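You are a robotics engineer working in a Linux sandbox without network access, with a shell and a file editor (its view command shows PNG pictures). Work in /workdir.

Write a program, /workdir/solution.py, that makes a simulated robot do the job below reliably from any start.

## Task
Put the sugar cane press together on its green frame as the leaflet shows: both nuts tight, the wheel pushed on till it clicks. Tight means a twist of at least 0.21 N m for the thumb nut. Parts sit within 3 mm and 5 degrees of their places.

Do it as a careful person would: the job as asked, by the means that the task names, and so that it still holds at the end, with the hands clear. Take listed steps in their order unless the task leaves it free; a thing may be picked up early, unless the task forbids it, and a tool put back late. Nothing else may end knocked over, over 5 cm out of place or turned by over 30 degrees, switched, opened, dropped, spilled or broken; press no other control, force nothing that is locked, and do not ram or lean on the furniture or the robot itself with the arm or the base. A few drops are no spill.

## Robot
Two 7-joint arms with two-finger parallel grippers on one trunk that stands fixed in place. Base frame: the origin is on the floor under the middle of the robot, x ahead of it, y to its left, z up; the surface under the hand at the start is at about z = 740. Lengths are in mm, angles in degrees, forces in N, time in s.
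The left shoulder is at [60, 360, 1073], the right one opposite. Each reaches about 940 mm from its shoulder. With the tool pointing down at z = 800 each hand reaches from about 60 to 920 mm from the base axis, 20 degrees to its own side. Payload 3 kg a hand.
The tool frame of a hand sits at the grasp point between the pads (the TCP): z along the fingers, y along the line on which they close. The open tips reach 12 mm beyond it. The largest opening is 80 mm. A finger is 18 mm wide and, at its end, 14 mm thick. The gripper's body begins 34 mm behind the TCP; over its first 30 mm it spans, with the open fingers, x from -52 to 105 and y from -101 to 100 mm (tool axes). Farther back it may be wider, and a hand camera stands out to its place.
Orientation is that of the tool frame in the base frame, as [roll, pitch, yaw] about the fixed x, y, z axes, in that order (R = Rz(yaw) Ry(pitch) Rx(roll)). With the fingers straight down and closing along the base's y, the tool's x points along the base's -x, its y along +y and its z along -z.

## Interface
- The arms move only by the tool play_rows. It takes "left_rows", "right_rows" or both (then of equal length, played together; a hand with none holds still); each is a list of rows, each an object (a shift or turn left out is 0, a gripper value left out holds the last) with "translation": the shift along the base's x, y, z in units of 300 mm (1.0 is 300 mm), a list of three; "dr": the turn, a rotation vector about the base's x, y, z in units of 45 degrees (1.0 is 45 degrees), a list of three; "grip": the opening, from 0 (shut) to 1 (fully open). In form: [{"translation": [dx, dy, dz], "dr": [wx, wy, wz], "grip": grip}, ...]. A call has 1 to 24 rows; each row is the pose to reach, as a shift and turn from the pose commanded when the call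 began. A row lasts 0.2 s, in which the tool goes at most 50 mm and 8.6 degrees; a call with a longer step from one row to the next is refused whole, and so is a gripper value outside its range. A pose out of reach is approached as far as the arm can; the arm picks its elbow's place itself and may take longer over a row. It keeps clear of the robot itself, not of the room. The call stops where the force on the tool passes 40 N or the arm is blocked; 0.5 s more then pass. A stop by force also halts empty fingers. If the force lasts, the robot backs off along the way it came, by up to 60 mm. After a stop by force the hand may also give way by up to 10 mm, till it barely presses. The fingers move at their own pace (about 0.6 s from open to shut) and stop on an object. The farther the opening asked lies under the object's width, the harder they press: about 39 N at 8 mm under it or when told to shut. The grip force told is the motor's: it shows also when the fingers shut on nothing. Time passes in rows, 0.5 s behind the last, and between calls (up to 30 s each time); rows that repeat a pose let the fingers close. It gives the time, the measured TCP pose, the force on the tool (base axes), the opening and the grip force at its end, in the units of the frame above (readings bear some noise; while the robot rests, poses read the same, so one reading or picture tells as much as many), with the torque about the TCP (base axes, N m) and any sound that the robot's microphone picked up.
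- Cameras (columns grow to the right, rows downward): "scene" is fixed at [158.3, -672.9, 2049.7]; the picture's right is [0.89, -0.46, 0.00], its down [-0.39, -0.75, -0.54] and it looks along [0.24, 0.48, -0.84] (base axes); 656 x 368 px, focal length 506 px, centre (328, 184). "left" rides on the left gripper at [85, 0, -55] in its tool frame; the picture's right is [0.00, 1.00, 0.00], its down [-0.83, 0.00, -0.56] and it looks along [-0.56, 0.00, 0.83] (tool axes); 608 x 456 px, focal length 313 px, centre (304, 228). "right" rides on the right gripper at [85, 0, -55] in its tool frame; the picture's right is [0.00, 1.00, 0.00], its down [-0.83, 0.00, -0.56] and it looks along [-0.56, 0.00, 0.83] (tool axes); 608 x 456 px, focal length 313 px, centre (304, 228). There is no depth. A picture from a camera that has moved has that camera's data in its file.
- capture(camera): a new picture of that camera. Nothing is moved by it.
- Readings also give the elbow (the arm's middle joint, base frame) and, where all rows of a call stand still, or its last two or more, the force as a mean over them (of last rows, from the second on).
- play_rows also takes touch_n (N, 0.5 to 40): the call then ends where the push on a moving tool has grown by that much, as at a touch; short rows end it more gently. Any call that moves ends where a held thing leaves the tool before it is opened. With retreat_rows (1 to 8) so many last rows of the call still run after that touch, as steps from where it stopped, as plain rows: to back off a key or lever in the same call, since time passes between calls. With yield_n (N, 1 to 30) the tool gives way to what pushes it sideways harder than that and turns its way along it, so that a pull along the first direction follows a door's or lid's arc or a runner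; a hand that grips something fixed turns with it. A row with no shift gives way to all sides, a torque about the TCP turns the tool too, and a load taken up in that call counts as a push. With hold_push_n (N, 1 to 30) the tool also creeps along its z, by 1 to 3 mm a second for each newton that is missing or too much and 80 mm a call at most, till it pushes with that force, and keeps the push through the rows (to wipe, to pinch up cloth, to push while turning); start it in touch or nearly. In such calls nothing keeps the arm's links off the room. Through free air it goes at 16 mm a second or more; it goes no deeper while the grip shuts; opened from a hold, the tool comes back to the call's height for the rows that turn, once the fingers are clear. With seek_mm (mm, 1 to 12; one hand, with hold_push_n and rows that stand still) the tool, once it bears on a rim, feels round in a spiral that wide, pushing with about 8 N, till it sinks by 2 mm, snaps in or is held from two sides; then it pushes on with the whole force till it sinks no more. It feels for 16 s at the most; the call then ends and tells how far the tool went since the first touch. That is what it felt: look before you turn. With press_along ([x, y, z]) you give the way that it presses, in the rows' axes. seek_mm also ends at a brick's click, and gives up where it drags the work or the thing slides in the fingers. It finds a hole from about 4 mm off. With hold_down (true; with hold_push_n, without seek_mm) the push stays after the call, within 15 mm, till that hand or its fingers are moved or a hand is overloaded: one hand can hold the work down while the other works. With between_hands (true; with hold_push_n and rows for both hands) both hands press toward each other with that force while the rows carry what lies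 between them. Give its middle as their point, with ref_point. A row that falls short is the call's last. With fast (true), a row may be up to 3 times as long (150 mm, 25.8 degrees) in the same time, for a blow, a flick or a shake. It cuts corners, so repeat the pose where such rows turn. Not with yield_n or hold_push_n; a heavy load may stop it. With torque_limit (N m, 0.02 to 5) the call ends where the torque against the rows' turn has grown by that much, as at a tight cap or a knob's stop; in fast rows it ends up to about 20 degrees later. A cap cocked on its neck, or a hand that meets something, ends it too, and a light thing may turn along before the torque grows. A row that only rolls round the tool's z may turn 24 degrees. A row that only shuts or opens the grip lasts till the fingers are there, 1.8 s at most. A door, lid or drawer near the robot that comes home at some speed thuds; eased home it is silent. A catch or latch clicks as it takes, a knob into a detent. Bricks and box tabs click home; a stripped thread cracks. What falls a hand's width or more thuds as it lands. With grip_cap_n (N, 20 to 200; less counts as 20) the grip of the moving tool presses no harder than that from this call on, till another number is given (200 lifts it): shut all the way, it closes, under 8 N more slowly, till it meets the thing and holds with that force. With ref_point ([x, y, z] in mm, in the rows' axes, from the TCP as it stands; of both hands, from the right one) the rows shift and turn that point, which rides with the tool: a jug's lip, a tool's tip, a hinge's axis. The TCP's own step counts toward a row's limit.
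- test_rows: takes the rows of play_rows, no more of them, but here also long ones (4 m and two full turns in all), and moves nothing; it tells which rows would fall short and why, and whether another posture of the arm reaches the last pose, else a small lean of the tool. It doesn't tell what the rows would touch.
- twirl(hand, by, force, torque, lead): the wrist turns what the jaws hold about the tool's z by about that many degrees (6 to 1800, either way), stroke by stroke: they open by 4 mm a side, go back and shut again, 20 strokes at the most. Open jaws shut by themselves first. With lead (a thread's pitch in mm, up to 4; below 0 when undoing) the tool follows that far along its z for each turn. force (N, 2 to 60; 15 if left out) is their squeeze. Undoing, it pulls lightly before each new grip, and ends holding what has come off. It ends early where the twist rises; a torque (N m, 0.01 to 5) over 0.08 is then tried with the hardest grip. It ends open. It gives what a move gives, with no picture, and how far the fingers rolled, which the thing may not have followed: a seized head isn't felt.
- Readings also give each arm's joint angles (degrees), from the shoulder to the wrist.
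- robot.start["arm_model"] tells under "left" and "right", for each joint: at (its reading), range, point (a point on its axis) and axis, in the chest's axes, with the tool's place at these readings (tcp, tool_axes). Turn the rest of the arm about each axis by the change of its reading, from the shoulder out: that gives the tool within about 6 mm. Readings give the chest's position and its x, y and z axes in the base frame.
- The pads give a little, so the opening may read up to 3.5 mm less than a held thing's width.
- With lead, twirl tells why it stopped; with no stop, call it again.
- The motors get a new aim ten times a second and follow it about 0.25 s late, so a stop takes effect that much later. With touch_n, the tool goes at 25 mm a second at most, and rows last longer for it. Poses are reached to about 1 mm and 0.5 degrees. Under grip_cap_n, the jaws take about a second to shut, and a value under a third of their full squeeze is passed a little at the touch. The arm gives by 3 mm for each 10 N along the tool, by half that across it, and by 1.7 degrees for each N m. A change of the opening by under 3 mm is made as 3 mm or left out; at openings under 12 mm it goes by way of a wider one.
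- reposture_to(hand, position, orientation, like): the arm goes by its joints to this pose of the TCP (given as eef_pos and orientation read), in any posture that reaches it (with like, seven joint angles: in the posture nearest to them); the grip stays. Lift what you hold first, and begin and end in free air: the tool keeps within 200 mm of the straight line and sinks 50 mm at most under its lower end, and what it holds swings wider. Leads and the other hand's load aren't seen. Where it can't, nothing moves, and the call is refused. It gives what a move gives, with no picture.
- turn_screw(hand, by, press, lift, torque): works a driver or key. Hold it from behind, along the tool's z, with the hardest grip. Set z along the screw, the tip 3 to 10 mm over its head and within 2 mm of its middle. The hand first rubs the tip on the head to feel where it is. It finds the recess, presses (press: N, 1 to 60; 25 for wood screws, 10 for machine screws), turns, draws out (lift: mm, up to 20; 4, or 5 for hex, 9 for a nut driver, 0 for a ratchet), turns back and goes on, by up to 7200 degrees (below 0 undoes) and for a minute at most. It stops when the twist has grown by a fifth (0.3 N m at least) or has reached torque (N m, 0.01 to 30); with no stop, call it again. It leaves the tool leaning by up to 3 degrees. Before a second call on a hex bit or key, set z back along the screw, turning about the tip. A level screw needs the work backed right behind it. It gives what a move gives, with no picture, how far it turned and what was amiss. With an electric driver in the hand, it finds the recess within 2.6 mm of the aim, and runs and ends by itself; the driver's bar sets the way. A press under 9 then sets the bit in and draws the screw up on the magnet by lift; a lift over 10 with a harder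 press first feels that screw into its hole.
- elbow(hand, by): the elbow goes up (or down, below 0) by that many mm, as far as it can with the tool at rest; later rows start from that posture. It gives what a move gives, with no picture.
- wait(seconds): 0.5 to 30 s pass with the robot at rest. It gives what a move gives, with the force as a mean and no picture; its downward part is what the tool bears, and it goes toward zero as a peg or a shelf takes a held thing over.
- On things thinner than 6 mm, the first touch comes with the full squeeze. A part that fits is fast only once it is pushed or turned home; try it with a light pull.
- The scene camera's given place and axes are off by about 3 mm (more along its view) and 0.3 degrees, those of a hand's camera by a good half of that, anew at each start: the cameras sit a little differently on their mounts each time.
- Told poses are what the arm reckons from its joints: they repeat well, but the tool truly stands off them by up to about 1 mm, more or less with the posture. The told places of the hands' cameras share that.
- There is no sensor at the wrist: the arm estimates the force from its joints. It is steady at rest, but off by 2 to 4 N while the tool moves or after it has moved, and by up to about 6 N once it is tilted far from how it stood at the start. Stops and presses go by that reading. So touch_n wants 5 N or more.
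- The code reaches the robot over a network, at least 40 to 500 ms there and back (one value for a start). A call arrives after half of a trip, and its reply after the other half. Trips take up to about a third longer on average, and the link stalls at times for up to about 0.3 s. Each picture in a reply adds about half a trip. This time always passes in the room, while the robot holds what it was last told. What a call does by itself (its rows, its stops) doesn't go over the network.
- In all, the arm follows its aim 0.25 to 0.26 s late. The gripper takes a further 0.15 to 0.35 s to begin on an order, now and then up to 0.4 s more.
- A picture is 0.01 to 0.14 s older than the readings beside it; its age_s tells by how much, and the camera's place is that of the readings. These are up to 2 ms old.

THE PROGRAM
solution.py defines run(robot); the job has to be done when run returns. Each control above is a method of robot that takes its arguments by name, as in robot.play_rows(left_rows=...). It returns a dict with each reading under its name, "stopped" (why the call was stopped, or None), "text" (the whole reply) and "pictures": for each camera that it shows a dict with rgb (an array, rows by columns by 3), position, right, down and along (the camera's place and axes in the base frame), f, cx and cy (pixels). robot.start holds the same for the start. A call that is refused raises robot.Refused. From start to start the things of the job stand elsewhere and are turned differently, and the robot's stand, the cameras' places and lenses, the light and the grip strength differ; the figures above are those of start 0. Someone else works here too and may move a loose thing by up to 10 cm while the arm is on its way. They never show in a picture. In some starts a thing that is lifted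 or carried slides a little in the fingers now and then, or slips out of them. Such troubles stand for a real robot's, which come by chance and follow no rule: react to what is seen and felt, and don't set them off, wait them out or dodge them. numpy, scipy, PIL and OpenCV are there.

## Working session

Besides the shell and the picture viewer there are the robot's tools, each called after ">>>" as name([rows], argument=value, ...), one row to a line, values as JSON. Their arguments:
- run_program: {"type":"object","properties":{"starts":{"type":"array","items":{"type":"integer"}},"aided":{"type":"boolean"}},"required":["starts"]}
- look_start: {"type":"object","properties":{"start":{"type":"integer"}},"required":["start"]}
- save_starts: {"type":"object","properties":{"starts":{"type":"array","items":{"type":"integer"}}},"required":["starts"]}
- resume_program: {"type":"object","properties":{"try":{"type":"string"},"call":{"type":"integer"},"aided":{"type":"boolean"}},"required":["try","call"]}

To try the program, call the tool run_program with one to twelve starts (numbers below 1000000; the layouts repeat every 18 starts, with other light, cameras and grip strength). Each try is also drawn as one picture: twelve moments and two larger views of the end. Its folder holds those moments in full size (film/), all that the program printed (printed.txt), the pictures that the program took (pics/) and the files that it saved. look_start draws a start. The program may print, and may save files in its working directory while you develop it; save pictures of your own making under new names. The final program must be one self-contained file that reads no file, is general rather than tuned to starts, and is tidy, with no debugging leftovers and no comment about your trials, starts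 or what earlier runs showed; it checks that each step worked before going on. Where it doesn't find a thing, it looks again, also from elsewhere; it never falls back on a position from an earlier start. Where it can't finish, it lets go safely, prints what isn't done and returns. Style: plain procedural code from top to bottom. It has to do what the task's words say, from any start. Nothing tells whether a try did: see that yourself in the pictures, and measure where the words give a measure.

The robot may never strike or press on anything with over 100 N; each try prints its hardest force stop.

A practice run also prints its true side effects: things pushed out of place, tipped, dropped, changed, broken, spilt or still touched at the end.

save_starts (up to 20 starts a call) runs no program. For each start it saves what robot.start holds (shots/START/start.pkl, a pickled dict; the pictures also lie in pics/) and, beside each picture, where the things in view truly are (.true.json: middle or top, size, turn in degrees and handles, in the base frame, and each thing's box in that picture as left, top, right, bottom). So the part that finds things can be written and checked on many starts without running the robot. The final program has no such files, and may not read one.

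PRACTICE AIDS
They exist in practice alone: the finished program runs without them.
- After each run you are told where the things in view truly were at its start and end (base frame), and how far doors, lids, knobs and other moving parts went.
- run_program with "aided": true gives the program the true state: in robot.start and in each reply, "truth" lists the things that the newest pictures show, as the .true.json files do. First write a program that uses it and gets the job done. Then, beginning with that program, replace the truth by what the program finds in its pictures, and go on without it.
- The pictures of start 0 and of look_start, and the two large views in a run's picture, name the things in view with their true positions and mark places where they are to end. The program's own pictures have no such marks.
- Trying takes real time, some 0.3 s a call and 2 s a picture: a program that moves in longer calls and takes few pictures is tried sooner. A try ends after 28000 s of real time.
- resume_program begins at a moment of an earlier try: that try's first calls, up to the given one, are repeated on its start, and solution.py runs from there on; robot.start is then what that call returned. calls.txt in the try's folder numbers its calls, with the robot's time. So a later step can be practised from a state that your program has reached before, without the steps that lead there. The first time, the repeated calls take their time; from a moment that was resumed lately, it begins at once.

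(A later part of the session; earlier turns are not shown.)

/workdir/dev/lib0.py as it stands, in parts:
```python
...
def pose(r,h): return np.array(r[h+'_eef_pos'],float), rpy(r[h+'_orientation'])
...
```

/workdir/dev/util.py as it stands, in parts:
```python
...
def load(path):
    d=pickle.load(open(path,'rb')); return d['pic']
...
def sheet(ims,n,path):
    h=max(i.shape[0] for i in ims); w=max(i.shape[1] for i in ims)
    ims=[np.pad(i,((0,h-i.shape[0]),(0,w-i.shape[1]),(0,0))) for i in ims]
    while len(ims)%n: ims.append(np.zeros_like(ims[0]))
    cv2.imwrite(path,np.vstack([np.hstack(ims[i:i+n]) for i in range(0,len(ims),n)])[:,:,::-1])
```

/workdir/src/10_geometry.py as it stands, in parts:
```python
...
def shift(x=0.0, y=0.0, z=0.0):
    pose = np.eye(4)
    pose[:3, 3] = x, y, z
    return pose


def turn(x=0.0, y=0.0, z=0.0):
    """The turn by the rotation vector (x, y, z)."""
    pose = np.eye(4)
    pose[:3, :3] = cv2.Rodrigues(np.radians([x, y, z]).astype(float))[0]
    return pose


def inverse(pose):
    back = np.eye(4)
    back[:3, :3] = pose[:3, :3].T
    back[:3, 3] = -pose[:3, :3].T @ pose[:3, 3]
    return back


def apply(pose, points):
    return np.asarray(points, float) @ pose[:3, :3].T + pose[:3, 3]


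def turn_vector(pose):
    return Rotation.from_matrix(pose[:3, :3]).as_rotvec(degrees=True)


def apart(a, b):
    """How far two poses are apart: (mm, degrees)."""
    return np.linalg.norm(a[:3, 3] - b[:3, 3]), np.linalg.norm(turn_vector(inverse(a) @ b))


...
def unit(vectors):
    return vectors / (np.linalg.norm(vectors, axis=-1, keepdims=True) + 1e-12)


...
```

View /workdir/pics/a.png

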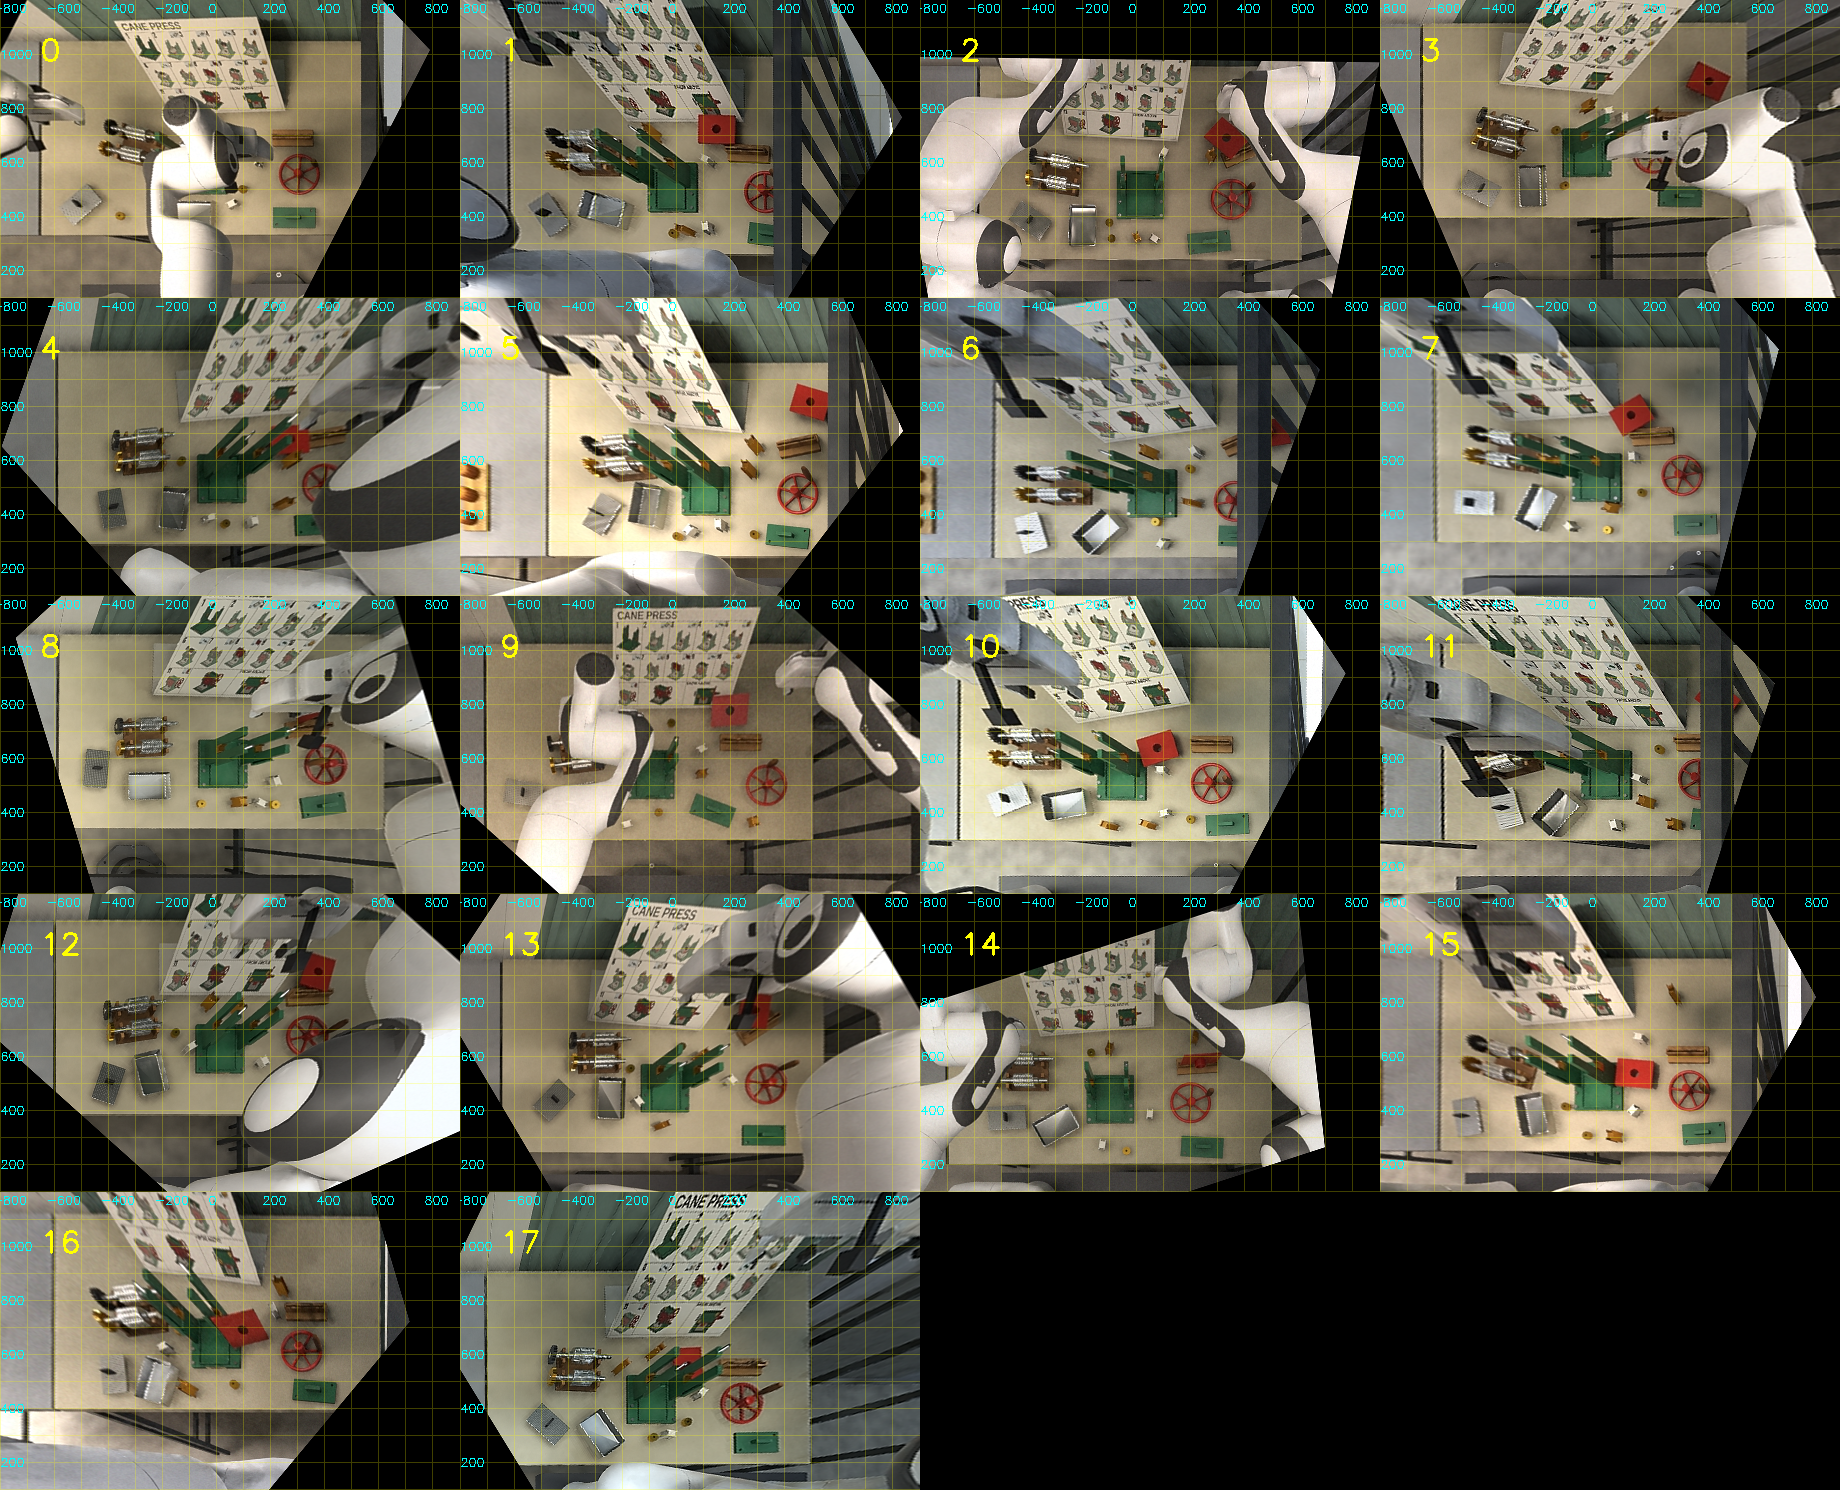

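```bash
cd /workdir
cat > src/40_arm.py <<'E'


# ---------------------------------------------------------------- the arms' kinematics

def read_arm(start, hand):
    """The arm's joints in the base frame, at the readings of the start."""
    model, chest = start["arm_model"][hand], shift(*start["chest position"])
    chest[:3, :3] = np.transpose(start["chest axes"])
    tool = shift(*model["tcp"])
    tool[:3, :3] = Rotation.from_matrix(np.transpose(model["tool_axes"])).as_matrix()
    low, high = np.transpose(model["range"])
    return dict(at=np.array(model["at"]), low=low, high=high, points=apply(chest, model["point"]),
                axes=unit(np.array(model["axis"]) @ chest[:3, :3].T), tool=chest @ tool)


def arm_chain(arm, postures):
    """For each posture (a row of seven angles): the joints' points, the joints' axes and the tool's pose."""
    moved = np.tile(np.eye(4), (len(postures), 1, 1))
    points, axes = np.empty((2, len(postures), 7, 3))
    for j, (point, axis) in enumerate(zip(arm["points"], arm["axes"])):
        points[:, j], axes[:, j] = moved[:, :3, :3] @ point + moved[:, :3, 3], moved[:, :3, :3] @ axis
        angle, spin = np.radians(postures[:, j] - arm["at"][j])[:, None, None], np.zeros((4, 4))
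        spin[:3, :3] = np.cross(np.eye(3), axis)
        spin[:3, 3] = np.cross(point, axis)
        moved = moved @ (np.eye(4) + np.sin(angle) * spin + (1 - np.cos(angle)) * spin @ spin)
    return points, axes, moved @ arm["tool"]


def strain(arm, postures):
    """How awkward the postures are (near the joints' ends, elbow swung out), and its slope per degree."""
    half = (arm["high"] - arm["low"]) / 2
    out, swing = (postures - arm["low"]) / half - 1, np.array([0.3, 0, 1, 0, 0.15, 0, 0]) / 90 ** 2
    return (2 * out ** 8 + swing * postures ** 2).sum(1), 16 * out ** 7 / half + 2 * swing * postures


def solve_arm(arm, targets, postures, rounds=30, relax=300.0):
    """From these postures on, finds postures that reach the targets. Gives them, and which of them do reach."""
    for k in range(rounds + 1):
        points, axes, tools = arm_chain(arm, postures)
        twist = Rotation.from_matrix(targets[:, :3, :3] @ tools[:, :3, :3].transpose(0, 2, 1)).as_rotvec()
        miss = np.c_[targets[:, :3, 3] - tools[:, :3, 3], 200 * twist]
        if k == rounds:
            return postures, np.linalg.norm(miss, axis=1) < 1.5
        rates = np.radians(np.concatenate([np.cross(axes, tools[:, None, :3, 3] - points), 200 * axes], axis=2))
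        ease = (-relax * (k < rounds - 4) * strain(arm, postures)[1]).clip(-8, 8)
        rest = miss - np.einsum("nji,nj->ni", rates, ease)
        step = ease + (rates @ np.linalg.solve(rates.transpose(0, 2, 1) @ rates + 0.02 * np.eye(6), rest[..., None]))[..., 0]
        step /= np.maximum(1, np.abs(step).max(1, keepdims=True) / 25)
        postures = (postures + step).clip(arm["low"] + 6, arm["high"] - 6)
E
cat > dev/t_ik.py <<'E'
exec(open('/workdir/dev/dv.py').read()); exec(open('/workdir/src/40_arm.py').read())
np.set_printoptions(suppress=True,precision=1,linewidth=150)
s0=pickle.load(open('/workdir/shots/0/start.pkl','rb'))
def tool_pose(r,h):
    T=np.eye(4); T[:3,:3]=Rotation.from_euler('xyz',r[h+'_orientation'],degrees=True).as_matrix(); T[:3,3]=r[h+'_eef_pos']; return T
for h in ('left','right'):
    arm=read_arm(s0,h)
    for i in range(1,6):
        s=pickle.load(open(f'/workdir/shots/{i}/start.pkl','rb'))
        print(h,i,apart(arm_chain(arm,np.array([s[h+'_joint angles']]))[2][0],tool_pose(s,h)),tool_pose(s,h)[:3,3],s[h+'_joint angles'])
DOWN=np.diag([-1.,1,-1,1])
T=np.array([shift(500,0,900)@turn(z=a)@DOWN for a in range(-180,180,30)]+[shift(500,-150,874)@turn(x=90)@turn(z=a)@DOWN for a in range(-180,180,30)])
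for seed in (-130,-45,40):
    t=time.time(); q,ok=solve_arm(arm,T,np.tile([0,0,0,110,0,70,seed],(len(T),1)).astype(float)); print(time.time()-t)
    print(np.c_[q,ok,strain(arm,q)[0]*10])
E
python3 dev/t_ik.py
```

```text
left 1 (np.float64(1.3125395103838868), np.float64(0.0870788601919572)) [ 648.7  122.6 1147. ] [17.5, 13.6, 5.0, 89.7, -1.2, 76.8, 22.7]
left 2 (np.float64(0.4469125116832738), np.float64(0.12319539203253445)) [ 649.9  212.3 1111.2] [10.0, 9.0, 4.3, 101.1, -0.7, 69.8, 14.5]
left 3 (np.float64(0.3564707773520554), np.float64(0.10395407887733445)) [ 510.   201.7 1086.3] [12.0, -12.8, 7.0, 130.5, 1.8, 62.3, 18.0]
left 4 (np.float64(0.5970119922467688), np.float64(0.05585277537609622)) [ 405.7   62.9 1097.5] [32.3, -17.2, 7.8, 133.1, 2.6, 64.0, 38.6]
left 5 (np.float64(0.84206048784511), np.float64(0.1185118356159998)) [ 567.9   -7.8 1091.8] [29.4, 13.1, 7.2, 98.5, -1.7, 68.6, 37.0]
right 1 (np.float64(0.41911083088083584), np.float64(0.07832083758384689)) [ 486.2 -272.7 1164.9] [5.7, -22.7, 5.1, 128.3, 2.0, 74.3, 9.8]
right 2 (np.float64(0.591373487371015), np.float64(0.12347693694568775)) [ 548.5 -275.8 1135.8] [5.5, -11.4, 4.0, 121.7, 0.9, 69.5, 9.1]
right 3 (np.float64(0.7043917516569483), np.float64(0.0446660161006256)) [ 602.5 -238.6 1167.8] [7.4, -1.2, 5.2, 105.7, 0.1, 75.6, 12.5]
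right 4 (np.float64(0.43547319346968233), np.float64(0.10509003087151828)) [ 510.6 -395.9 1100.2] [-4.0, -17.7, -0.5, 133.4, -0.2, 64.4, -4.4]
right 5 (np.float64(0.3864732784136081), np.float64(0.08169401863229919)) [ 410.3 -377.9 1166.5] [1.2, -38.2, -3.2, 140.1, -2.1, 78.1, -0.9]
0.029405832290649414
[[  26.3   17.7   13.1  123.2   -6.2   39.8 -136.5    1.     0.7]
 [  20.5   18.2   19.   123.1   -9.1   40.  -164.5    1.     2.2]
 [   8.8   20.    30.8  122.8  -15.6   40.8 -190.     1.     8.7]
 [ -18.6   33.3   60.1  120.9  -39.6   48.4 -203.     0.    19.7]
 [ -32.2   67.5   83.6  117.4  -72.3   74.5 -203.     0.    25.9]
 [  33.    17.3    6.3  123.2   -2.9   39.6   71.3    1.     1.7]
 [  28.4   17.5   11.   123.2   -5.1   39.7   42.8    1.     0.6]
 [  27.5   17.6   11.9  123.2   -5.6   39.7   13.1    1.     0.5]
 [  27.2   17.6   12.2  123.2   -5.7   39.7  -16.8    1.     0.5]
 [  27.    17.6   12.4  123.2   -5.8   39.7  -46.7    1.     0.5]
 [  26.8   17.6   12.6  123.2   -5.9   39.7  -76.6    1.     0.5]
 [  27.    17.6   12.4  123.2   -5.8   39.7 -106.7    1.     0.5]
 [  11.9   30.7  -11.4  133.8   93.5   95.  -203.     0.    17. ]
 [  28.1   33.7  -27.5  134.1   98.7  102.9 -203.     0.    18.3]
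 [  81.5   91.7  -67.5  142.9  158.   150.3 -203.     0.    55.4]
 [  95.9   93.   -65.1  153.   158.   143.7 -203.     0.    58.1]
 [ 126.4  -90.5 -123.2  102.8 -155.   -27.  -165.3    0.    70.4]
 [  -2.4   30.2    2.8  133.8   89.6   88.6  -43.9    1.     1.8]
 [  -3.6   30.2    4.   133.8   89.3   88.1  -73.9    1.     1.8]
 [  -4.    30.2    4.4  133.8   89.2   87.9 -103.9    1.     1.8]
 [  -4.1   30.3    4.5  133.8   89.2   87.9 -133.9    1.     1.9]
 [  -3.5   30.2    3.9  133.8   89.3   88.1 -163.9    1.     3.3]
 [  -2.3   30.2    2.7  133.8   89.7   88.7 -193.9    1.    11. ]
 [   1.    30.2   -0.6  133.8   90.5   90.1 -203.     0.    16.6]]
0.02399158477783203
[[  26.1   17.7   13.3  123.2   -6.3   39.8 -136.4    1.     0.7]
 [  20.1   18.2   19.4  123.1   -9.3   40.  -164.3    1.     2.2]
 [ 103.    40.8  -67.5  119.9   48.7   53.4  113.     0.    25.4]
 [  69.8   20.1  -30.9  122.8   15.6   40.8  113.     0.    17.9]
 [  42.8   17.2   -3.5  123.2    1.6   39.6   98.2    1.     7.5]
 [  32.9   17.3    6.4  123.2   -3.    39.6   71.4    1.     1.8]
 [  27.8   17.6   11.6  123.2   -5.4   39.7   43.     1.     0.6]
 [  26.8   17.6   12.6  123.2   -5.9   39.7   13.4    1.     0.5]
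 [  27.    17.6   12.4  123.2   -5.8   39.7  -16.7    1.     0.5]
 [  27.3   17.6   12.1  123.2   -5.7   39.7  -46.8    1.     0.5]
 [  27.6   17.6   11.8  123.2   -5.5   39.7  -76.9    1.     0.5]
 [  27.2   17.6   12.2  123.2   -5.7   39.7 -106.8    1.     0.5]
 [  78.3   87.1  -67.1  140.9  158.   149.7 -203.     0.    51.3]
 [  92.3  -93.  -116.5  141.   -28.    30.6 -203.     0.    48.9]
 [  -2.1   30.2    2.5  133.8   89.7   88.8   46.1    1.     2. ]
 [  -3.4   30.2    3.8  133.8   89.4   88.2   16.1    1.     1.8]
 [  -4.    30.2    4.4  133.8   89.2   87.9  -13.9    1.     1.8]
 [  -4.1   30.3    4.5  133.8   89.2   87.9  -43.9    1.     1.8]
 [  -3.6   30.2    4.   133.8   89.3   88.1  -73.9    1.     1.8]
 [  -2.5   30.2    2.9  133.8   89.6   88.6 -103.9    1.     1.8]
 [  -1.    30.2    1.4  133.8   90.    89.3 -133.9    1.     1.9]
 [   1.7   30.2   -1.2  133.8   90.7   90.4 -163.9    1.     3.3]
 [   5.5   30.3   -5.1  133.8   91.8   92.2 -193.9    1.    11.1]
 [  17.8   31.5  -17.3  133.8   95.3   97.8 -203.     0.    17.4]]
0.02665257453918457
[[ 103.2   39.6  -67.3  120.1   47.3   52.2  113.     0.    25.3]
 [ 106.8   48.2  -73.1  119.    56.3   58.7  113.     0.    27. ]
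 [ 105.2   45.2  -70.8  119.3   53.3   56.7  113.     0.    26.3]
 [  71.5   20.4  -32.6  122.8   16.7   41.   113.     0.    18.1]
 [  43.4   17.3   -4.1  123.2    1.9   39.6   98.     1.     7.4]
 [  33.1   17.3    6.2  123.2   -2.9   39.6   71.3    1.     1.7]
 [  28.1   17.5   11.3  123.2   -5.3   39.7   42.9    1.     0.6]
 [  27.6   17.6   11.8  123.2   -5.5   39.7   13.1    1.     0.5]
 [  27.3   17.6   12.1  123.2   -5.7   39.7  -16.8    1.     0.5]
 [  27.1   17.6   12.3  123.2   -5.8   39.7  -46.7    1.     0.5]
 [  26.7   17.6   12.6  123.2   -6.    39.7  -76.6    1.     0.5]
 [  96.6   31.3  -59.1  121.2   37.    46.9  113.     0.    23.2]
 [  -2.8   30.2    3.2  133.8   89.5   88.5  106.1    1.    12.1]
 [  -3.7   30.2    4.1  133.8   89.3   88.1   76.1    1.     3.5]
 [  -4.1   30.3    4.5  133.8   89.2   87.9   46.1    1.     1.9]
 [  -3.7   30.2    4.1  133.8   89.3   88.1   16.1    1.     1.8]
 [  -2.7   30.2    3.1  133.8   89.5   88.5  -13.9    1.     1.8]
 [  -1.3   30.2    1.7  133.8   89.9   89.1  -43.9    1.     1.8]
 [   0.9   30.2   -0.5  133.8   90.5   90.1  -73.9    1.     1.8]
 [   4.    30.2   -3.6  133.8   91.4   91.5 -103.9    1.     1.9]
 [   8.4   30.4   -8.   133.8   92.6   93.4 -133.9    1.     2.2]
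 [  19.7   31.8  -19.2  133.9   95.8   98.7 -163.5    1.     4.2]
 [ 102.   -89.2 -113.1  140.7   11.3   29.  -152.4    1.    30.9]
 [  -1.1   30.2    1.5  133.8   90.    89.2  113.     0.    16.6]]
```

```bash
cd /workdir && cat > dev/e4.py <<'E'
import pickle
np.set_printoptions(suppress=True,precision=2,linewidth=170)
DOWN=np.diag([-1.,1,-1,1]); S={}
def tool_pose(r,h):
    T=np.eye(4); T[:3,:3]=Rotation.from_euler('xyz',r[h+'_orientation'],degrees=True).as_matrix(); T[:3,3]=r[h+'_eef_pos']; return T
def campose(p):
    P=np.eye(4); R=np.c_[p['right'],p['down'],p['along']]; u,_,vt=np.linalg.svd(R); P[:3,:3]=u@vt; P[:3,3]=p['position']; return P
def go(robot,h,T,step=40,astep=8,hold=0,grip=None,**kw):
    T0=tool_pose(S['r'],h); d=T[:3,3]-T0[:3,3]; w=turn_vector(T@inverse(T0))
    n=max(1,int(np.ceil(max(np.linalg.norm(d)/step,np.linalg.norm(w)/astep))))
    rows=[dict(translation=list(d*i/n/300),dr=list(w*i/n/45),**({} if grip is None else {'grip':grip/80})) for i in list(range(1,n+1))+[n]*hold]
    S['r']=robot.play_rows(**{h+'_rows':rows},**kw); return S['r']
def err(h,T):
    A=tool_pose(S['r'],h); return np.r_[A[:3,3]-T[:3,3],turn_vector(A@inverse(T))]
def jump(robot,h,T,seeds=(-130,-45,40),q3=0):
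    arm=read_arm(robot.start,h)
    q,ok=solve_arm(arm,np.array([T]*len(seeds)),np.array([[0,0,q3,110,0,70,s] for s in seeds],float),relax=300 if q3==0 else 0)
    q=q[np.argmin(strain(arm,q)[0]+100*~ok)]
    q0=np.array(S['r'][h+'_joint angles']); t0=S['r']['time_s']
    path=arm_chain(arm,q0+np.linspace(0,1,21)[:,None]*(q-q0))[2][:,:3,3]
    d=unit(path[-1]-path[0]); off=np.linalg.norm(np.cross(path-path[0],d),axis=1).max(); sink=min(path[0,2],path[-1,2])-path[:,2].min()
    try:
        S['r']=robot.reposture_to(hand=h,position=list(T[:3,3]),orientation=list(Rotation.from_matrix(T[:3,:3]).as_euler('xyz',degrees=True)),like=list(q))
        print('jump dt %.1f maxdq %.0f off %.0f sink %.0f'%(S['r']['time_s']-t0,abs(q-q0).max(),off,sink),'dq',np.array(S['r'][h+'_joint angles'])-q,'err',err(h,T),S['r']['stopped'])
    except robot.Refused as e: print('refused',e,'off',off,'sink',sink)
def settle(robot,h):
    a=tool_pose(S['r'],h); p=robot.capture(camera=h)['pictures'][h]; S['r']=robot.wait(seconds=0.5); b=tool_pose(S['r'],h); p2=robot.capture(camera=h)['pictures'][h]
    print(' settle tool',b[:3,3]-a[:3,3],turn_vector(b@inverse(a)),'cam',campose(p2)[:3,3]-campose(p)[:3,3],'cam in tool',(inverse(b)@campose(p2))[:3,3],'F',S['r'][h+'_force'],p.get('age_s'))
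def run(robot):
    S['r']=robot.start
    jump(robot,'left',shift(350,500,1100)@DOWN); print(S['r']['text'])
    settle(robot,'left')
    h='right'
    jump(robot,h,shift(500,-100,1050)@turn(z=90)@DOWN); settle(robot,h)
    jump(robot,h,shift(350,-350,1000)@turn(z=200)@DOWN); settle(robot,h)
    jump(robot,h,shift(600,100,1050)@turn(z=-50)@DOWN); settle(robot,h)
    jump(robot,h,shift(520,-150,1000)@turn(x=90)@turn(z=0)@DOWN); settle(robot,h)
    jump(robot,h,shift(520,-150,1000)@turn(z=0)@DOWN,q3=40); settle(robot,h)
    jump(robot,h,shift(520,-150,1000)@turn(z=0)@DOWN); settle(robot,h)
    for T in (shift(520,-250,900)@DOWN,shift(520,-250,1000)@turn(y=20)@DOWN,shift(520,-248,1000)@turn(y=20)@DOWN,shift(520.5,-248,1000)@turn(y=20)@DOWN):
        go(robot,h,T); print('go',err(h,T),S['r'][h+'_joint angles']); settle(robot,h)
    F=shift(514.9,-9.6,740)@turn(z=0.1)
    jump(robot,h,F@shift(0,0,280)@turn(z=90)@DOWN)
    go(robot,h,F@shift(0,0,240)@turn(z=90)@DOWN,grip=0,hold=3)
    # tool x = -Y, tool y = -X ; the right stud is at (26,-63), the left one at (-26,63)
    def probe(x,y,top,low):
        stud=np.array([26,-63]) if x>0 else np.array([-26,63])
        X,Y=stud[0]+y,stud[1]+x
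        P=lambda z:F@shift(X,Y,z)@turn(z=90)@DOWN
        go(robot,h,P(188-top)); r=go(robot,h,P(188-low),step=max(2.5,(low-top)/23.),touch_n=5)
        z=tool_pose(r,h)[2,3]-740
        print('probe',x,y,'stud meets tool z',round(z-188,1),'F',r[h+'_force'],str(r['stopped'])[:40])
        go(robot,h,P(188-top))
    for x,y in [(60,0),(45,0),(75,0),(60,12),(60,-17),(100,0),(95,19),(95,24),(38,50),(33,50),(28,50),(23,50)]: probe(x,y,28,85)
    go(robot,h,F@shift(0,0,240)@turn(z=90)@DOWN)
    for x,y in [(-45,0),(-54,0),(-58,0),(-45,18),(-45,23),(-33,-50),(-28,-50)]: probe(x,y,28,85)
    go(robot,h,F@shift(0,0,260)@turn(z=90)@DOWN)
E
cat src/10_geometry.py src/40_arm.py dev/e4.py > solution.py
```

```text
(no output)
```

>>> run_program(starts=[1], aided=true)

```text
start 1: the program ran to its end; ended at 178 s after 105 calls; force stops 0; side effects: none; picture: runs/006_start1/film.png
truly, at the start (base frame, mm): juice pan middle [392.0, 219.0, 755.0], turned -15.0 degrees; strainer middle [379.0, 431.0, 758.0], turned 124.0 degrees; plain roller middle [553.0, 274.0, 776.0], turned -91.0 degrees; drive roller middle [631.0, 260.0, 776.0], turned -91.0 degrees; bronze bearing middle [662.0, 45.0, 764.0], turned 91.0 degrees; nylon bearing middle [571.0, -146.0, 755.0], turned 155.0 degrees; bronze bearing middle [317.0, -72.0, 764.0], turned -11.0 degrees; nylon bearing middle [331.0, -146.0, 755.0], turned 97.0 degrees; finger guard middle [677.0, -186.0, 753.0], turned 89.0 degrees; top plate middle [311.0, -362.0, 754.0], turned -97.0 degrees; thumb nut middle [609.0, 96.0, 748.0], turned 175.0 degrees; thumb nut middle [313.0, -17.0, 748.0], turned 77.0 degrees; hand wheel middle [468.0, -347.0, 772.0], turned -60.0 degrees; leaflet middle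 [817.0, -56.0, 873.0], turned -90.0 degrees; roller rest middle [592.0, 257.0, 759.0], turned -91.0 degrees; guard stand middle [605.0, -287.0, 754.0], turned -92.0 degrees
truly, at the end (base frame, mm): juice pan middle [392.0, 219.0, 755.0], turned -15.0 degrees; strainer middle [379.0, 431.0, 758.0], turned 124.0 degrees; plain roller middle [553.0, 274.0, 776.0], turned -91.0 degrees; drive roller middle [631.0, 260.0, 776.0], turned -91.0 degrees; bronze bearing middle [662.0, 45.0, 764.0], turned 91.0 degrees; nylon bearing middle [571.0, -146.0, 755.0], turned 155.0 degrees; bronze bearing middle [317.0, -72.0, 764.0], turned -11.0 degrees; nylon bearing middle [331.0, -146.0, 755.0], turned 97.0 degrees; finger guard middle [677.0, -186.0, 753.0], turned 89.0 degrees; top plate middle [311.0, -362.0, 754.0], turned -97.0 degrees; thumb nut middle [609.0, 96.0, 748.0], turned 175.0 degrees; thumb nut middle [313.0, -17.0, 748.0], turned 77.0 degrees; hand wheel middle [468.0, -347.0, 772.0], turned -60.0 degrees; leaflet middle [817.0, -56.0, 873.0], turned -90.0 degrees; roller rest middle [592.0, 257.0, 759.0], turned -91.0 degrees; guard stand middle [605.0, -287.0, 754.0], turned -92.0 degrees
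1  0.1  0.2] [-1.6, 4.1, 14.8, 142.5, -1.6, 33.6, 14.3]
 settle tool [-0.1  0.1 -0.1] [-0.1 -0.  -0.1] cam [-0.1  0.4  0.2] cam in tool [ 85.39   0.55 -54.15] F [1.0, 0.5, -0.6] 0.022
go [-0.1   0.2  -0.7  -0.19 -0.3  -0.23] [-2.3, 3.2, 14.4, 123.2, 3.4, 73.0, 11.0]
 settle tool [ 0.  -0.1  0.2] [0. 0. 0.] cam [ 0.  -0.1  0. ] cam in tool [ 85.43   0.99 -54.07] F [-0.7, -0.1, 0.2] 0.028
go [ 0.1   0.5  -0.3   0.09  0.1  -0.23] [-2.2, 3.6, 14.5, 122.7, 3.6, 73.5, 11.0]
 settle tool [ 0.  -0.1  0. ] [0. 0. 0.] cam [ 0.  -0.1  0. ] cam in tool [ 85.16   0.58 -54.03] F [0.2, -0.1, 0.6] 0.045
go [-0.4   0.5  -0.3   0.09  0.1   0.27] [-2.1, 3.6, 14.5, 122.6, 3.5, 73.6, 10.6]
 settle tool [ 1.  -0.6  1.1] [0. 0. 0.] cam [ 0.  -0.1 -0.1] cam in tool [ 85.21   0.62 -53.9 ] F [1.0, -1.3, 0.5] 0.036
jump dt 2.7 maxdq 62 off 16 sink 0 dq [-3.07  0.15  3.21 -0.15 -0.81  0.25  0.53] err [-0.3 -0.1  0.  -0.2 -0.  -0. ] None
probe 60 0 stud meets tool z -74.2 F [-0.7, -0.3, 2.1] stopped in row 21 (right hand): the forc
probe 45 0 stud meets tool z -79.8 F [0.8, 1.5, 0.3] stopped in row 23 (right hand): the forc
probe 75 0 stud meets tool z -59.1 F [0.3, -0.2, 0.3] stopped in row 15 (right hand): the forc
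probe 60 12 stud meets tool z -84.5 F [0.9, -0.7, 0.6] None
probe 60 -17 stud meets tool z -84.4 F [-1.9, 1.2, 0.3] None
probe 100 0 stud meets tool z -53.9 F [-1.6, 3.8, 0.3] stopped in row 13 (right hand): the forc
probe 95 19 stud meets tool z -67.9 F [-1.5, 0.8, 0.8] stopped in row 19 (right hand): the forc
probe 95 24 stud meets tool z -67.8 F [-0.5, 0.7, -0.4] stopped in row 19 (right hand): the forc
probe 38 50 stud meets tool z -84.8 F [0.0, 2.1, 0.0] None
probe 33 50 stud meets tool z -85.6 F [-1.5, 0.2, -0.2] None
probe 28 50 stud meets tool z -85.1 F [-0.3, 0.9, 1.5] None
probe 23 50 stud meets tool z -62.6 F [1.3, 2.8, -0.1] stopped in row 16 (right hand): the forc
probe -45 0 stud meets tool z -43.8 F [-0.6, 0.1, -0.5] stopped in row 9 (right hand): the force
probe -54 0 stud meets tool z -43.8 F [-0.7, 1.0, 1.7] stopped in row 9 (right hand): the force
probe -58 0 stud meets tool z -69.1 F [-0.3, 1.4, 0.6] stopped in row 19 (right hand): the forc
probe -45 18 stud meets tool z -44.0 F [0.4, 0.5, 1.3] stopped in row 9 (right hand): the force
probe -45 23 stud meets tool z -67.7 F [-1.1, 1.0, 0.6] stopped in row 18 (right hand): the forc
probe -33 -50 stud meets tool z -85.2 F [0.0, -1.0, 0.9] None
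probe -28 -50 stud meets tool z -84.0 F [-0.7, 1.2, 1.6] None
```

```bash
cd /workdir && head -c 4200 runs/006_start1/printed.txt
```

```text
jump dt 2.6 maxdq 63 off 84 sink 0 dq [ 0.34  0.06 -0.34  0.03 -0.23 -0.    0.23] err [-0.3  0.2 -0.7 -0.   0.1  0.1] None
time_s: 2.6
left_eef_pos: [349.7, 500.2, 1099.3]
left_orientation: [-180.0, -0.1, -179.9]
left_force: [-0.2, -0.9, -0.8]
left_wrist_torque: [-0.02, -0.02, -0.07]
left_gripper_width: 80.0
left_grasp_force: 0.0
left_joint angles: [-16.1, -43.4, -8.4, 152.9, -6.1, 70.4, -20.1]
left_elbow: [-95.0, 327.9, 1359.1]
right_eef_pos: [486.2, -272.5, 1164.8]
right_orientation: [180.0, 0.0, -180.0]
right_force: [0.0, 1.0, 0.8]
right_wrist_torque: [0.04, -0.13, -0.08]
right_gripper_width: 80.0
right_grasp_force: 0.0
right_joint angles: [5.7, -22.7, 5.1, 128.3, 2.0, 74.3, 9.8]
right_elbow: [14.0, -357.0, 1396.0]
chest position: [0.2, 0.0, 1072.9]
chest axes: [[1.0, 0.0002, 0.0], [-0.0002, 1.0, 0.0], [0.0, 0.0, 1.0]]
 settle tool [ 0.1 -0.1  0.5] [0. 0. 0.] cam [ 0.3 -0.1  0.1] cam in tool [ 85.4   -0.75 -54.65] F [-0.2, -1.0, -0.8] 0.041
jump dt 2.8 maxdq 70 off 13 sink 0 dq [ 0.01  0.16  0.05 -0.17 -0.08 -0.03 -0.02] err [ 0.6  0.6  0.1 -0.1 -0.   0.1] None
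 settle tool [-0.5 -0.6  0. ] [ 0.1 -0.  -0.2] cam [0. 0. 0.] cam in tool [ 84.4    0.55 -54.1 ] F [0.1, 0.9, 0.3] 0.026
jump dt 3.9 maxdq 116 off 64 sink 0 dq [-0.34  0.25  0.51  0.04  0.21 -0.13 -0.24] err [-0.1  -0.1  -0.5  -0.32 -0.01  0.1 ] None
 settle tool [0.1 0.1 0.1] [ 0.09  0.03 -0.1 ] cam [0. 0. 0.] cam in tool [ 84.59  -0.91 -54.25] F [1.1, 2.0, -0.8] 0.03
jump dt 7.4 maxdq 265 off 147 sink 0 dq [ 0.29  0.14 -0.28 -0.24  0.08  0.37  0.21] err [-0.6   0.3   0.2  -0.21  0.09 -0.2 ] None
 settle tool [ 0.2 -0.1  0. ] [0. 0. 0.] cam [ 0.  -0.1  0. ] cam in tool [ 85.97  -0.07 -54.35] F [-0.3, 1.0, 0.1] 0.031
jump dt 4.7 maxdq 148 off 44 sink 21 dq [ 2.43 -0.16 -2.39  0.02  0.33  0.15  0.05] err [ 0.8 -0.1  0.2 -0.3 -0.1 -0.2] None
 settle tool [-0.3  0.3 -0.1] [ 0.  -0.   0.1] cam [0. 0. 0.] cam in tool [ 85.71  -0.64 -54.45] F [0.4, -1.5, 1.0] 0.027
jump dt 3.3 maxdq 89 off 40 sink 45 dq [ 12.52   0.39 -12.53  -0.16  -0.79   0.06   0.47] err [ 0.7  0.1 -0.5 -0.   0.1  0.1] None
 settle tool [-0.2 -0.3  0. ] [0. 0. 0.] cam [-0.1 -0.1  0. ] cam in tool [ 85.99   0.65 -54.35] F [1.9, 0.9, 0.8] 0.032
jump dt 1.6 maxdq 13 off 0 sink 0 dq [-13.23   0.    13.11  -0.16   0.73   0.08  -0.67] err [ 0.5 -0.2 -0.5 -0.   0.1  0.1] None
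 settle tool [0. 0. 0.] [0. 0. 0.] cam [0. 0. 0.] cam in tool [ 85.99   0.65 -54.35] F [1.7, 1.1, 0.8] 0.045
go [-0.4 -0.1  1.2  0.1  0.1  0.2] [-1.6, 4.1, 14.8, 142.5, -1.6, 33.6, 14.3]
 settle tool [-0.1  0.1 -0.1] [-0.1 -0.  -0.1] cam [-0.1  0.4  0.2] cam in tool [ 85.39   0.55 -54.15] F [1.0, 0.5, -0.6] 0.022
go [-0.1   0.2  -0.7  -0.19 -0.3  -0.23] [-2.3, 3.2, 14.4, 123.2, 3.4, 73.0, 11.0]
 settle tool [ 0.  -0.1  0.2] [0. 0. 0.] cam [ 0.  -0.1  0. ] cam in tool [ 85.43   0.99 -54.07] F [-0.7, -0.1, 0.2] 0.028
go [ 0.1   0.5  -0.3   0.09  0.1  -0.23] [-2.2, 3.6, 14.5, 122.7, 3.6, 73.5, 11.0]
 settle tool [ 0.  -0.1  0. ] [0. 0. 0.] cam [ 0.  -0.1  0. ] cam in tool [ 85.16   0.58 -54.03] F [0.2, -0.1, 0.6] 0.045
go [-0.4   0.5  -0.3   0.09  0.1   0.27] [-2.1, 3.6, 14.5, 122.6, 3.5, 73.6, 10.6]
 settle tool [ 1.  -0.6  1.1] [0. 0. 0.] cam [ 0.  -0.1 -0.1] cam in tool [ 85.21   0.62 -53.9 ] F [1.0, -1.3, 0.5] 0.036
jump dt 2.7 maxdq 62 off 16 sink 0 dq [-3.07  0.15  3.21 -0.15 -0.81  0.25  0.53] err [-0.3 -0.1  0.  -0.2 -0.  -0. ] None
probe 60 0 stud meets tool z -74.2 F [-0.7, -0.3, 2.1] stopped in row 21 (right hand): the forc
probe 45 0 stud meets tool z -79.8 F [0.8, 1.5, 0.3] stopped in row 23 (right hand): the forc
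probe 75 0 stud meets tool z -59.1 F [0.3, -0.2, 0.3] stopped in row 15 (right hand): the forc
probe 60 12 stud meets tool z -84.5 F [0.9, -0.7, 0.6] None
probe 60 -17 stud meets tool z -84.4 F [-1.9, 1.2, 0.3] None
probe 100 0 stud meets tool z -53.9 F [-1.6, 3.8, 0.3] stopped in row 13 (right hand): the forc
probe 95 19 stud meets tool z -67.9 F [-1.5, 0.8, 0.8] stopped in row 19 (right hand): the forc
probe 95 24 stud meets tool z -67.8 F [-0.5, 0.7, -0.4] stopped in row 19 (right hand): the forc
probe 38 50 stud meets tool z -84.8 F [0.0, 2.1, 0.0] None
probe 33 50 stud meets tool z -85.6 F [-1.5, 0.2, -0.2] No
```

```bash
cd /workdir
cat > dev/e5.py <<'E'
import pickle
np.set_printoptions(suppress=True,precision=2,linewidth=170)
DOWN=np.diag([-1.,1,-1,1]); S={}
MOUNT=shift(85.2,0.07,-54.5)@turn(-26.81,-26.81,87.08)
def jump(robot,h,T,seeds=(-130,-45,40)):
    arm=read_arm(robot.start,h)
    q,ok=solve_arm(arm,np.array([T]*len(seeds)),np.array([[0,0,0,110,0,70,s] for s in seeds],float))
    i=np.argmin(strain(arm,q)[0]+100*~ok); q=q[i]
    if not ok[i]: print('noik',h,T[:3,3]); return
    try:
        S['r']=robot.reposture_to(hand=h,position=list(T[:3,3]),orientation=list(Rotation.from_matrix(T[:3,:3]).as_euler('xyz',degrees=True)),like=list(q))
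        if S['r']['stopped']: print(S['r']['stopped'])
    except robot.Refused as e: print('refused',e)
def look(at,dist,yaw,lean):
    cam=shift(*at)@turn(z=yaw)@turn(y=34.2-lean)@DOWN@MOUNT; cam[:3,3]=at
    return cam@shift(z=-dist)@inverse(MOUNT)
def run(robot):
    S['r']=robot.start; out={'start':robot.start}
    t=[a for a in robot.start['truth'] if a['name']=='roller rest'][0]['centre']
    fx,fy=t[0]-85,t[1]-270
    jump(robot,'left',shift(350,500,1130)@DOWN)
    def snap(h,name,T):
        jump(robot,h,T); r=robot.capture(camera=h); out[name]=dict(pic=r['pictures'][h],truth=r['truth'],hand=h)
    snap('right','s0',look((560,0,740),540,0,10))
    snap('right','s1',look((fx+190,fy-260,740),430,0,20))
    snap('right','s2',look((fx-40,fy-260,740),430,0,0))
    jump(robot,'right',shift(380,-330,1130)@DOWN)
    snap('left','s3',look((fx-40,fy+260,740),430,0,0))
    snap('left','s4',look((fx+190,fy+200,740),430,0,20))
    pickle.dump(out,open('survey.pkl','wb'))
E
cat src/10_geometry.py src/40_arm.py dev/e5.py > solution.py
```

```text
(no output)
```

>>> run_program(starts=[18,19], aided=true)

```text
start 18: the program ran to its end; ended at 19 s after 12 calls; force stops 0; side effects: none; picture: runs/007_start18/film.png
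truly, at the start (base frame, mm): juice pan middle [415.0, 75.0, 755.0], turned 179.0 degrees; strainer middle [455.0, 485.0, 758.0], turned -139.0 degrees; plain roller middle [631.0, 286.0, 776.0], turned -103.0 degrees; drive roller middle [704.0, 256.0, 776.0], turned -103.0 degrees; bronze bearing middle [684.0, -94.0, 764.0], turned -138.0 degrees; nylon bearing middle [454.0, -73.0, 755.0], turned -153.0 degrees; bronze bearing middle [525.0, 155.0, 764.0], turned 36.0 degrees; nylon bearing middle [610.0, -170.0, 755.0], turned -105.0 degrees; finger guard middle [703.0, 11.0, 753.0], turned -57.0 degrees; top plate middle [407.0, -294.0, 754.0], turned -90.0 degrees; thumb nut middle [413.0, 340.0, 748.0], turned 12.0 degrees; thumb nut middle [510.0, -108.0, 748.0], turned -114.0 degrees; hand wheel middle [567.0, -315.0, 772.0], turned -64.0 degrees; roller rest middle [666.0, 262.0, 759.0], turned -103.0 degrees; guard stand middle [700.0, -290.0, 754.0], turned -90.0 degrees; leaflet middle [892.0, -50.0, 873.0], turned -88.0 degrees
truly, at the end (base frame, mm): juice pan middle [415.0, 75.0, 755.0], turned 179.0 degrees; strainer middle [455.0, 485.0, 758.0], turned -139.0 degrees; plain roller middle [631.0, 286.0, 776.0], turned -103.0 degrees; drive roller middle [704.0, 256.0, 776.0], turned -103.0 degrees; bronze bearing middle [684.0, -94.0, 764.0], turned -138.0 degrees; nylon bearing middle [454.0, -73.0, 755.0], turned -153.0 degrees; bronze bearing middle [525.0, 155.0, 764.0], turned 36.0 degrees; nylon bearing middle [610.0, -170.0, 755.0], turned -105.0 degrees; finger guard middle [703.0, 11.0, 753.0], turned -57.0 degrees; top plate middle [407.0, -294.0, 754.0], turned -90.0 degrees; thumb nut middle [413.0, 340.0, 748.0], turned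 12.0 degrees; thumb nut middle [510.0, -108.0, 748.0], turned -114.0 degrees; hand wheel middle [567.0, -315.0, 772.0], turned -64.0 degrees; roller rest middle [666.0, 262.0, 759.0], turned -103.0 degrees; leaflet middle [892.0, -50.0, 873.0], turned -88.0 degrees

start 19: the program ran to its end; ended at 14 s after 12 calls; force stops 0; side effects: none; picture: runs/007_start19/film.png
truly, at the start (base frame, mm): juice pan middle [392.0, 219.0, 755.0], turned -15.0 degrees; strainer middle [379.0, 431.0, 758.0], turned 124.0 degrees; plain roller middle [553.0, 274.0, 776.0], turned -91.0 degrees; drive roller middle [631.0, 260.0, 776.0], turned -91.0 degrees; bronze bearing middle [662.0, 45.0, 764.0], turned 91.0 degrees; nylon bearing middle [571.0, -146.0, 755.0], turned 155.0 degrees; bronze bearing middle [317.0, -72.0, 764.0], turned -11.0 degrees; nylon bearing middle [331.0, -146.0, 755.0], turned 97.0 degrees; finger guard middle [677.0, -186.0, 753.0], turned 89.0 degrees; top plate middle [311.0, -362.0, 754.0], turned -97.0 degrees; thumb nut middle [609.0, 96.0, 748.0], turned 175.0 degrees; thumb nut middle [313.0, -17.0, 748.0], turned 77.0 degrees; hand wheel middle [468.0, -347.0, 772.0], turned -60.0 degrees; guard stand middle [605.0, -287.0, 754.0], turned -92.0 degrees; leaflet middle [817.0, -56.0, 873.0], turned -90.0 degrees; roller rest middle [592.0, 257.0, 759.0], turned -91.0 degrees
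truly, at the end (base frame, mm): juice pan middle [392.0, 219.0, 755.0], turned -15.0 degrees; strainer middle [379.0, 431.0, 758.0], turned 124.0 degrees; plain roller middle [553.0, 274.0, 776.0], turned -91.0 degrees; drive roller middle [631.0, 260.0, 776.0], turned -91.0 degrees; bronze bearing middle [662.0, 45.0, 764.0], turned 91.0 degrees; nylon bearing middle [571.0, -146.0, 755.0], turned 155.0 degrees; bronze bearing middle [317.0, -72.0, 764.0], turned -11.0 degrees; nylon bearing middle [331.0, -146.0, 755.0], turned 97.0 degrees; finger guard middle [677.0, -186.0, 753.0], turned 89.0 degrees; top plate middle [311.0, -362.0, 754.0], turned -97.0 degrees; thumb nut middle [609.0, 96.0, 748.0], turned 175.0 degrees; thumb nut middle [313.0, -17.0, 748.0], turned 77.0 degrees; hand wheel middle [468.0, -347.0, 772.0], turned -60.0 degrees; roller rest middle [592.0, 257.0, 759.0], turned -91.0 degrees; leaflet middle [817.0, -56.0, 873.0], turned -90.0 degrees; guard stand middle [605.0, -287.0, 754.0], turned -92.0 degrees
```

```bash
cd /workdir && ls runs/007_start18 runs/007_start18/pics && python3 -c "
import sys; sys.path.insert(0,'dev')
from util import *
d=pickle.load(open('runs/007_start18/survey.pkl','rb'))
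ims=[cv2.rotate(d[f's{i}']['pic']['rgb'],cv2.ROTATE_180) for i in range(5)]
sheet(ims,3,'pics/a.png')
"
```

```text
runs/007_start18:
calls.txt
film
film.png
pics
printed.txt
solution.py
survey.pkl

runs/007_start18/pics:
000_left.json
000_left.png
000_right.json
000_right.png
000_scene.json
000_scene.png
003_right.json
003_right.png
006_right.json
006_right.png
008_right.json
008_right.png
012_left.json
012_left.png
015_left.json
015_left.png
```

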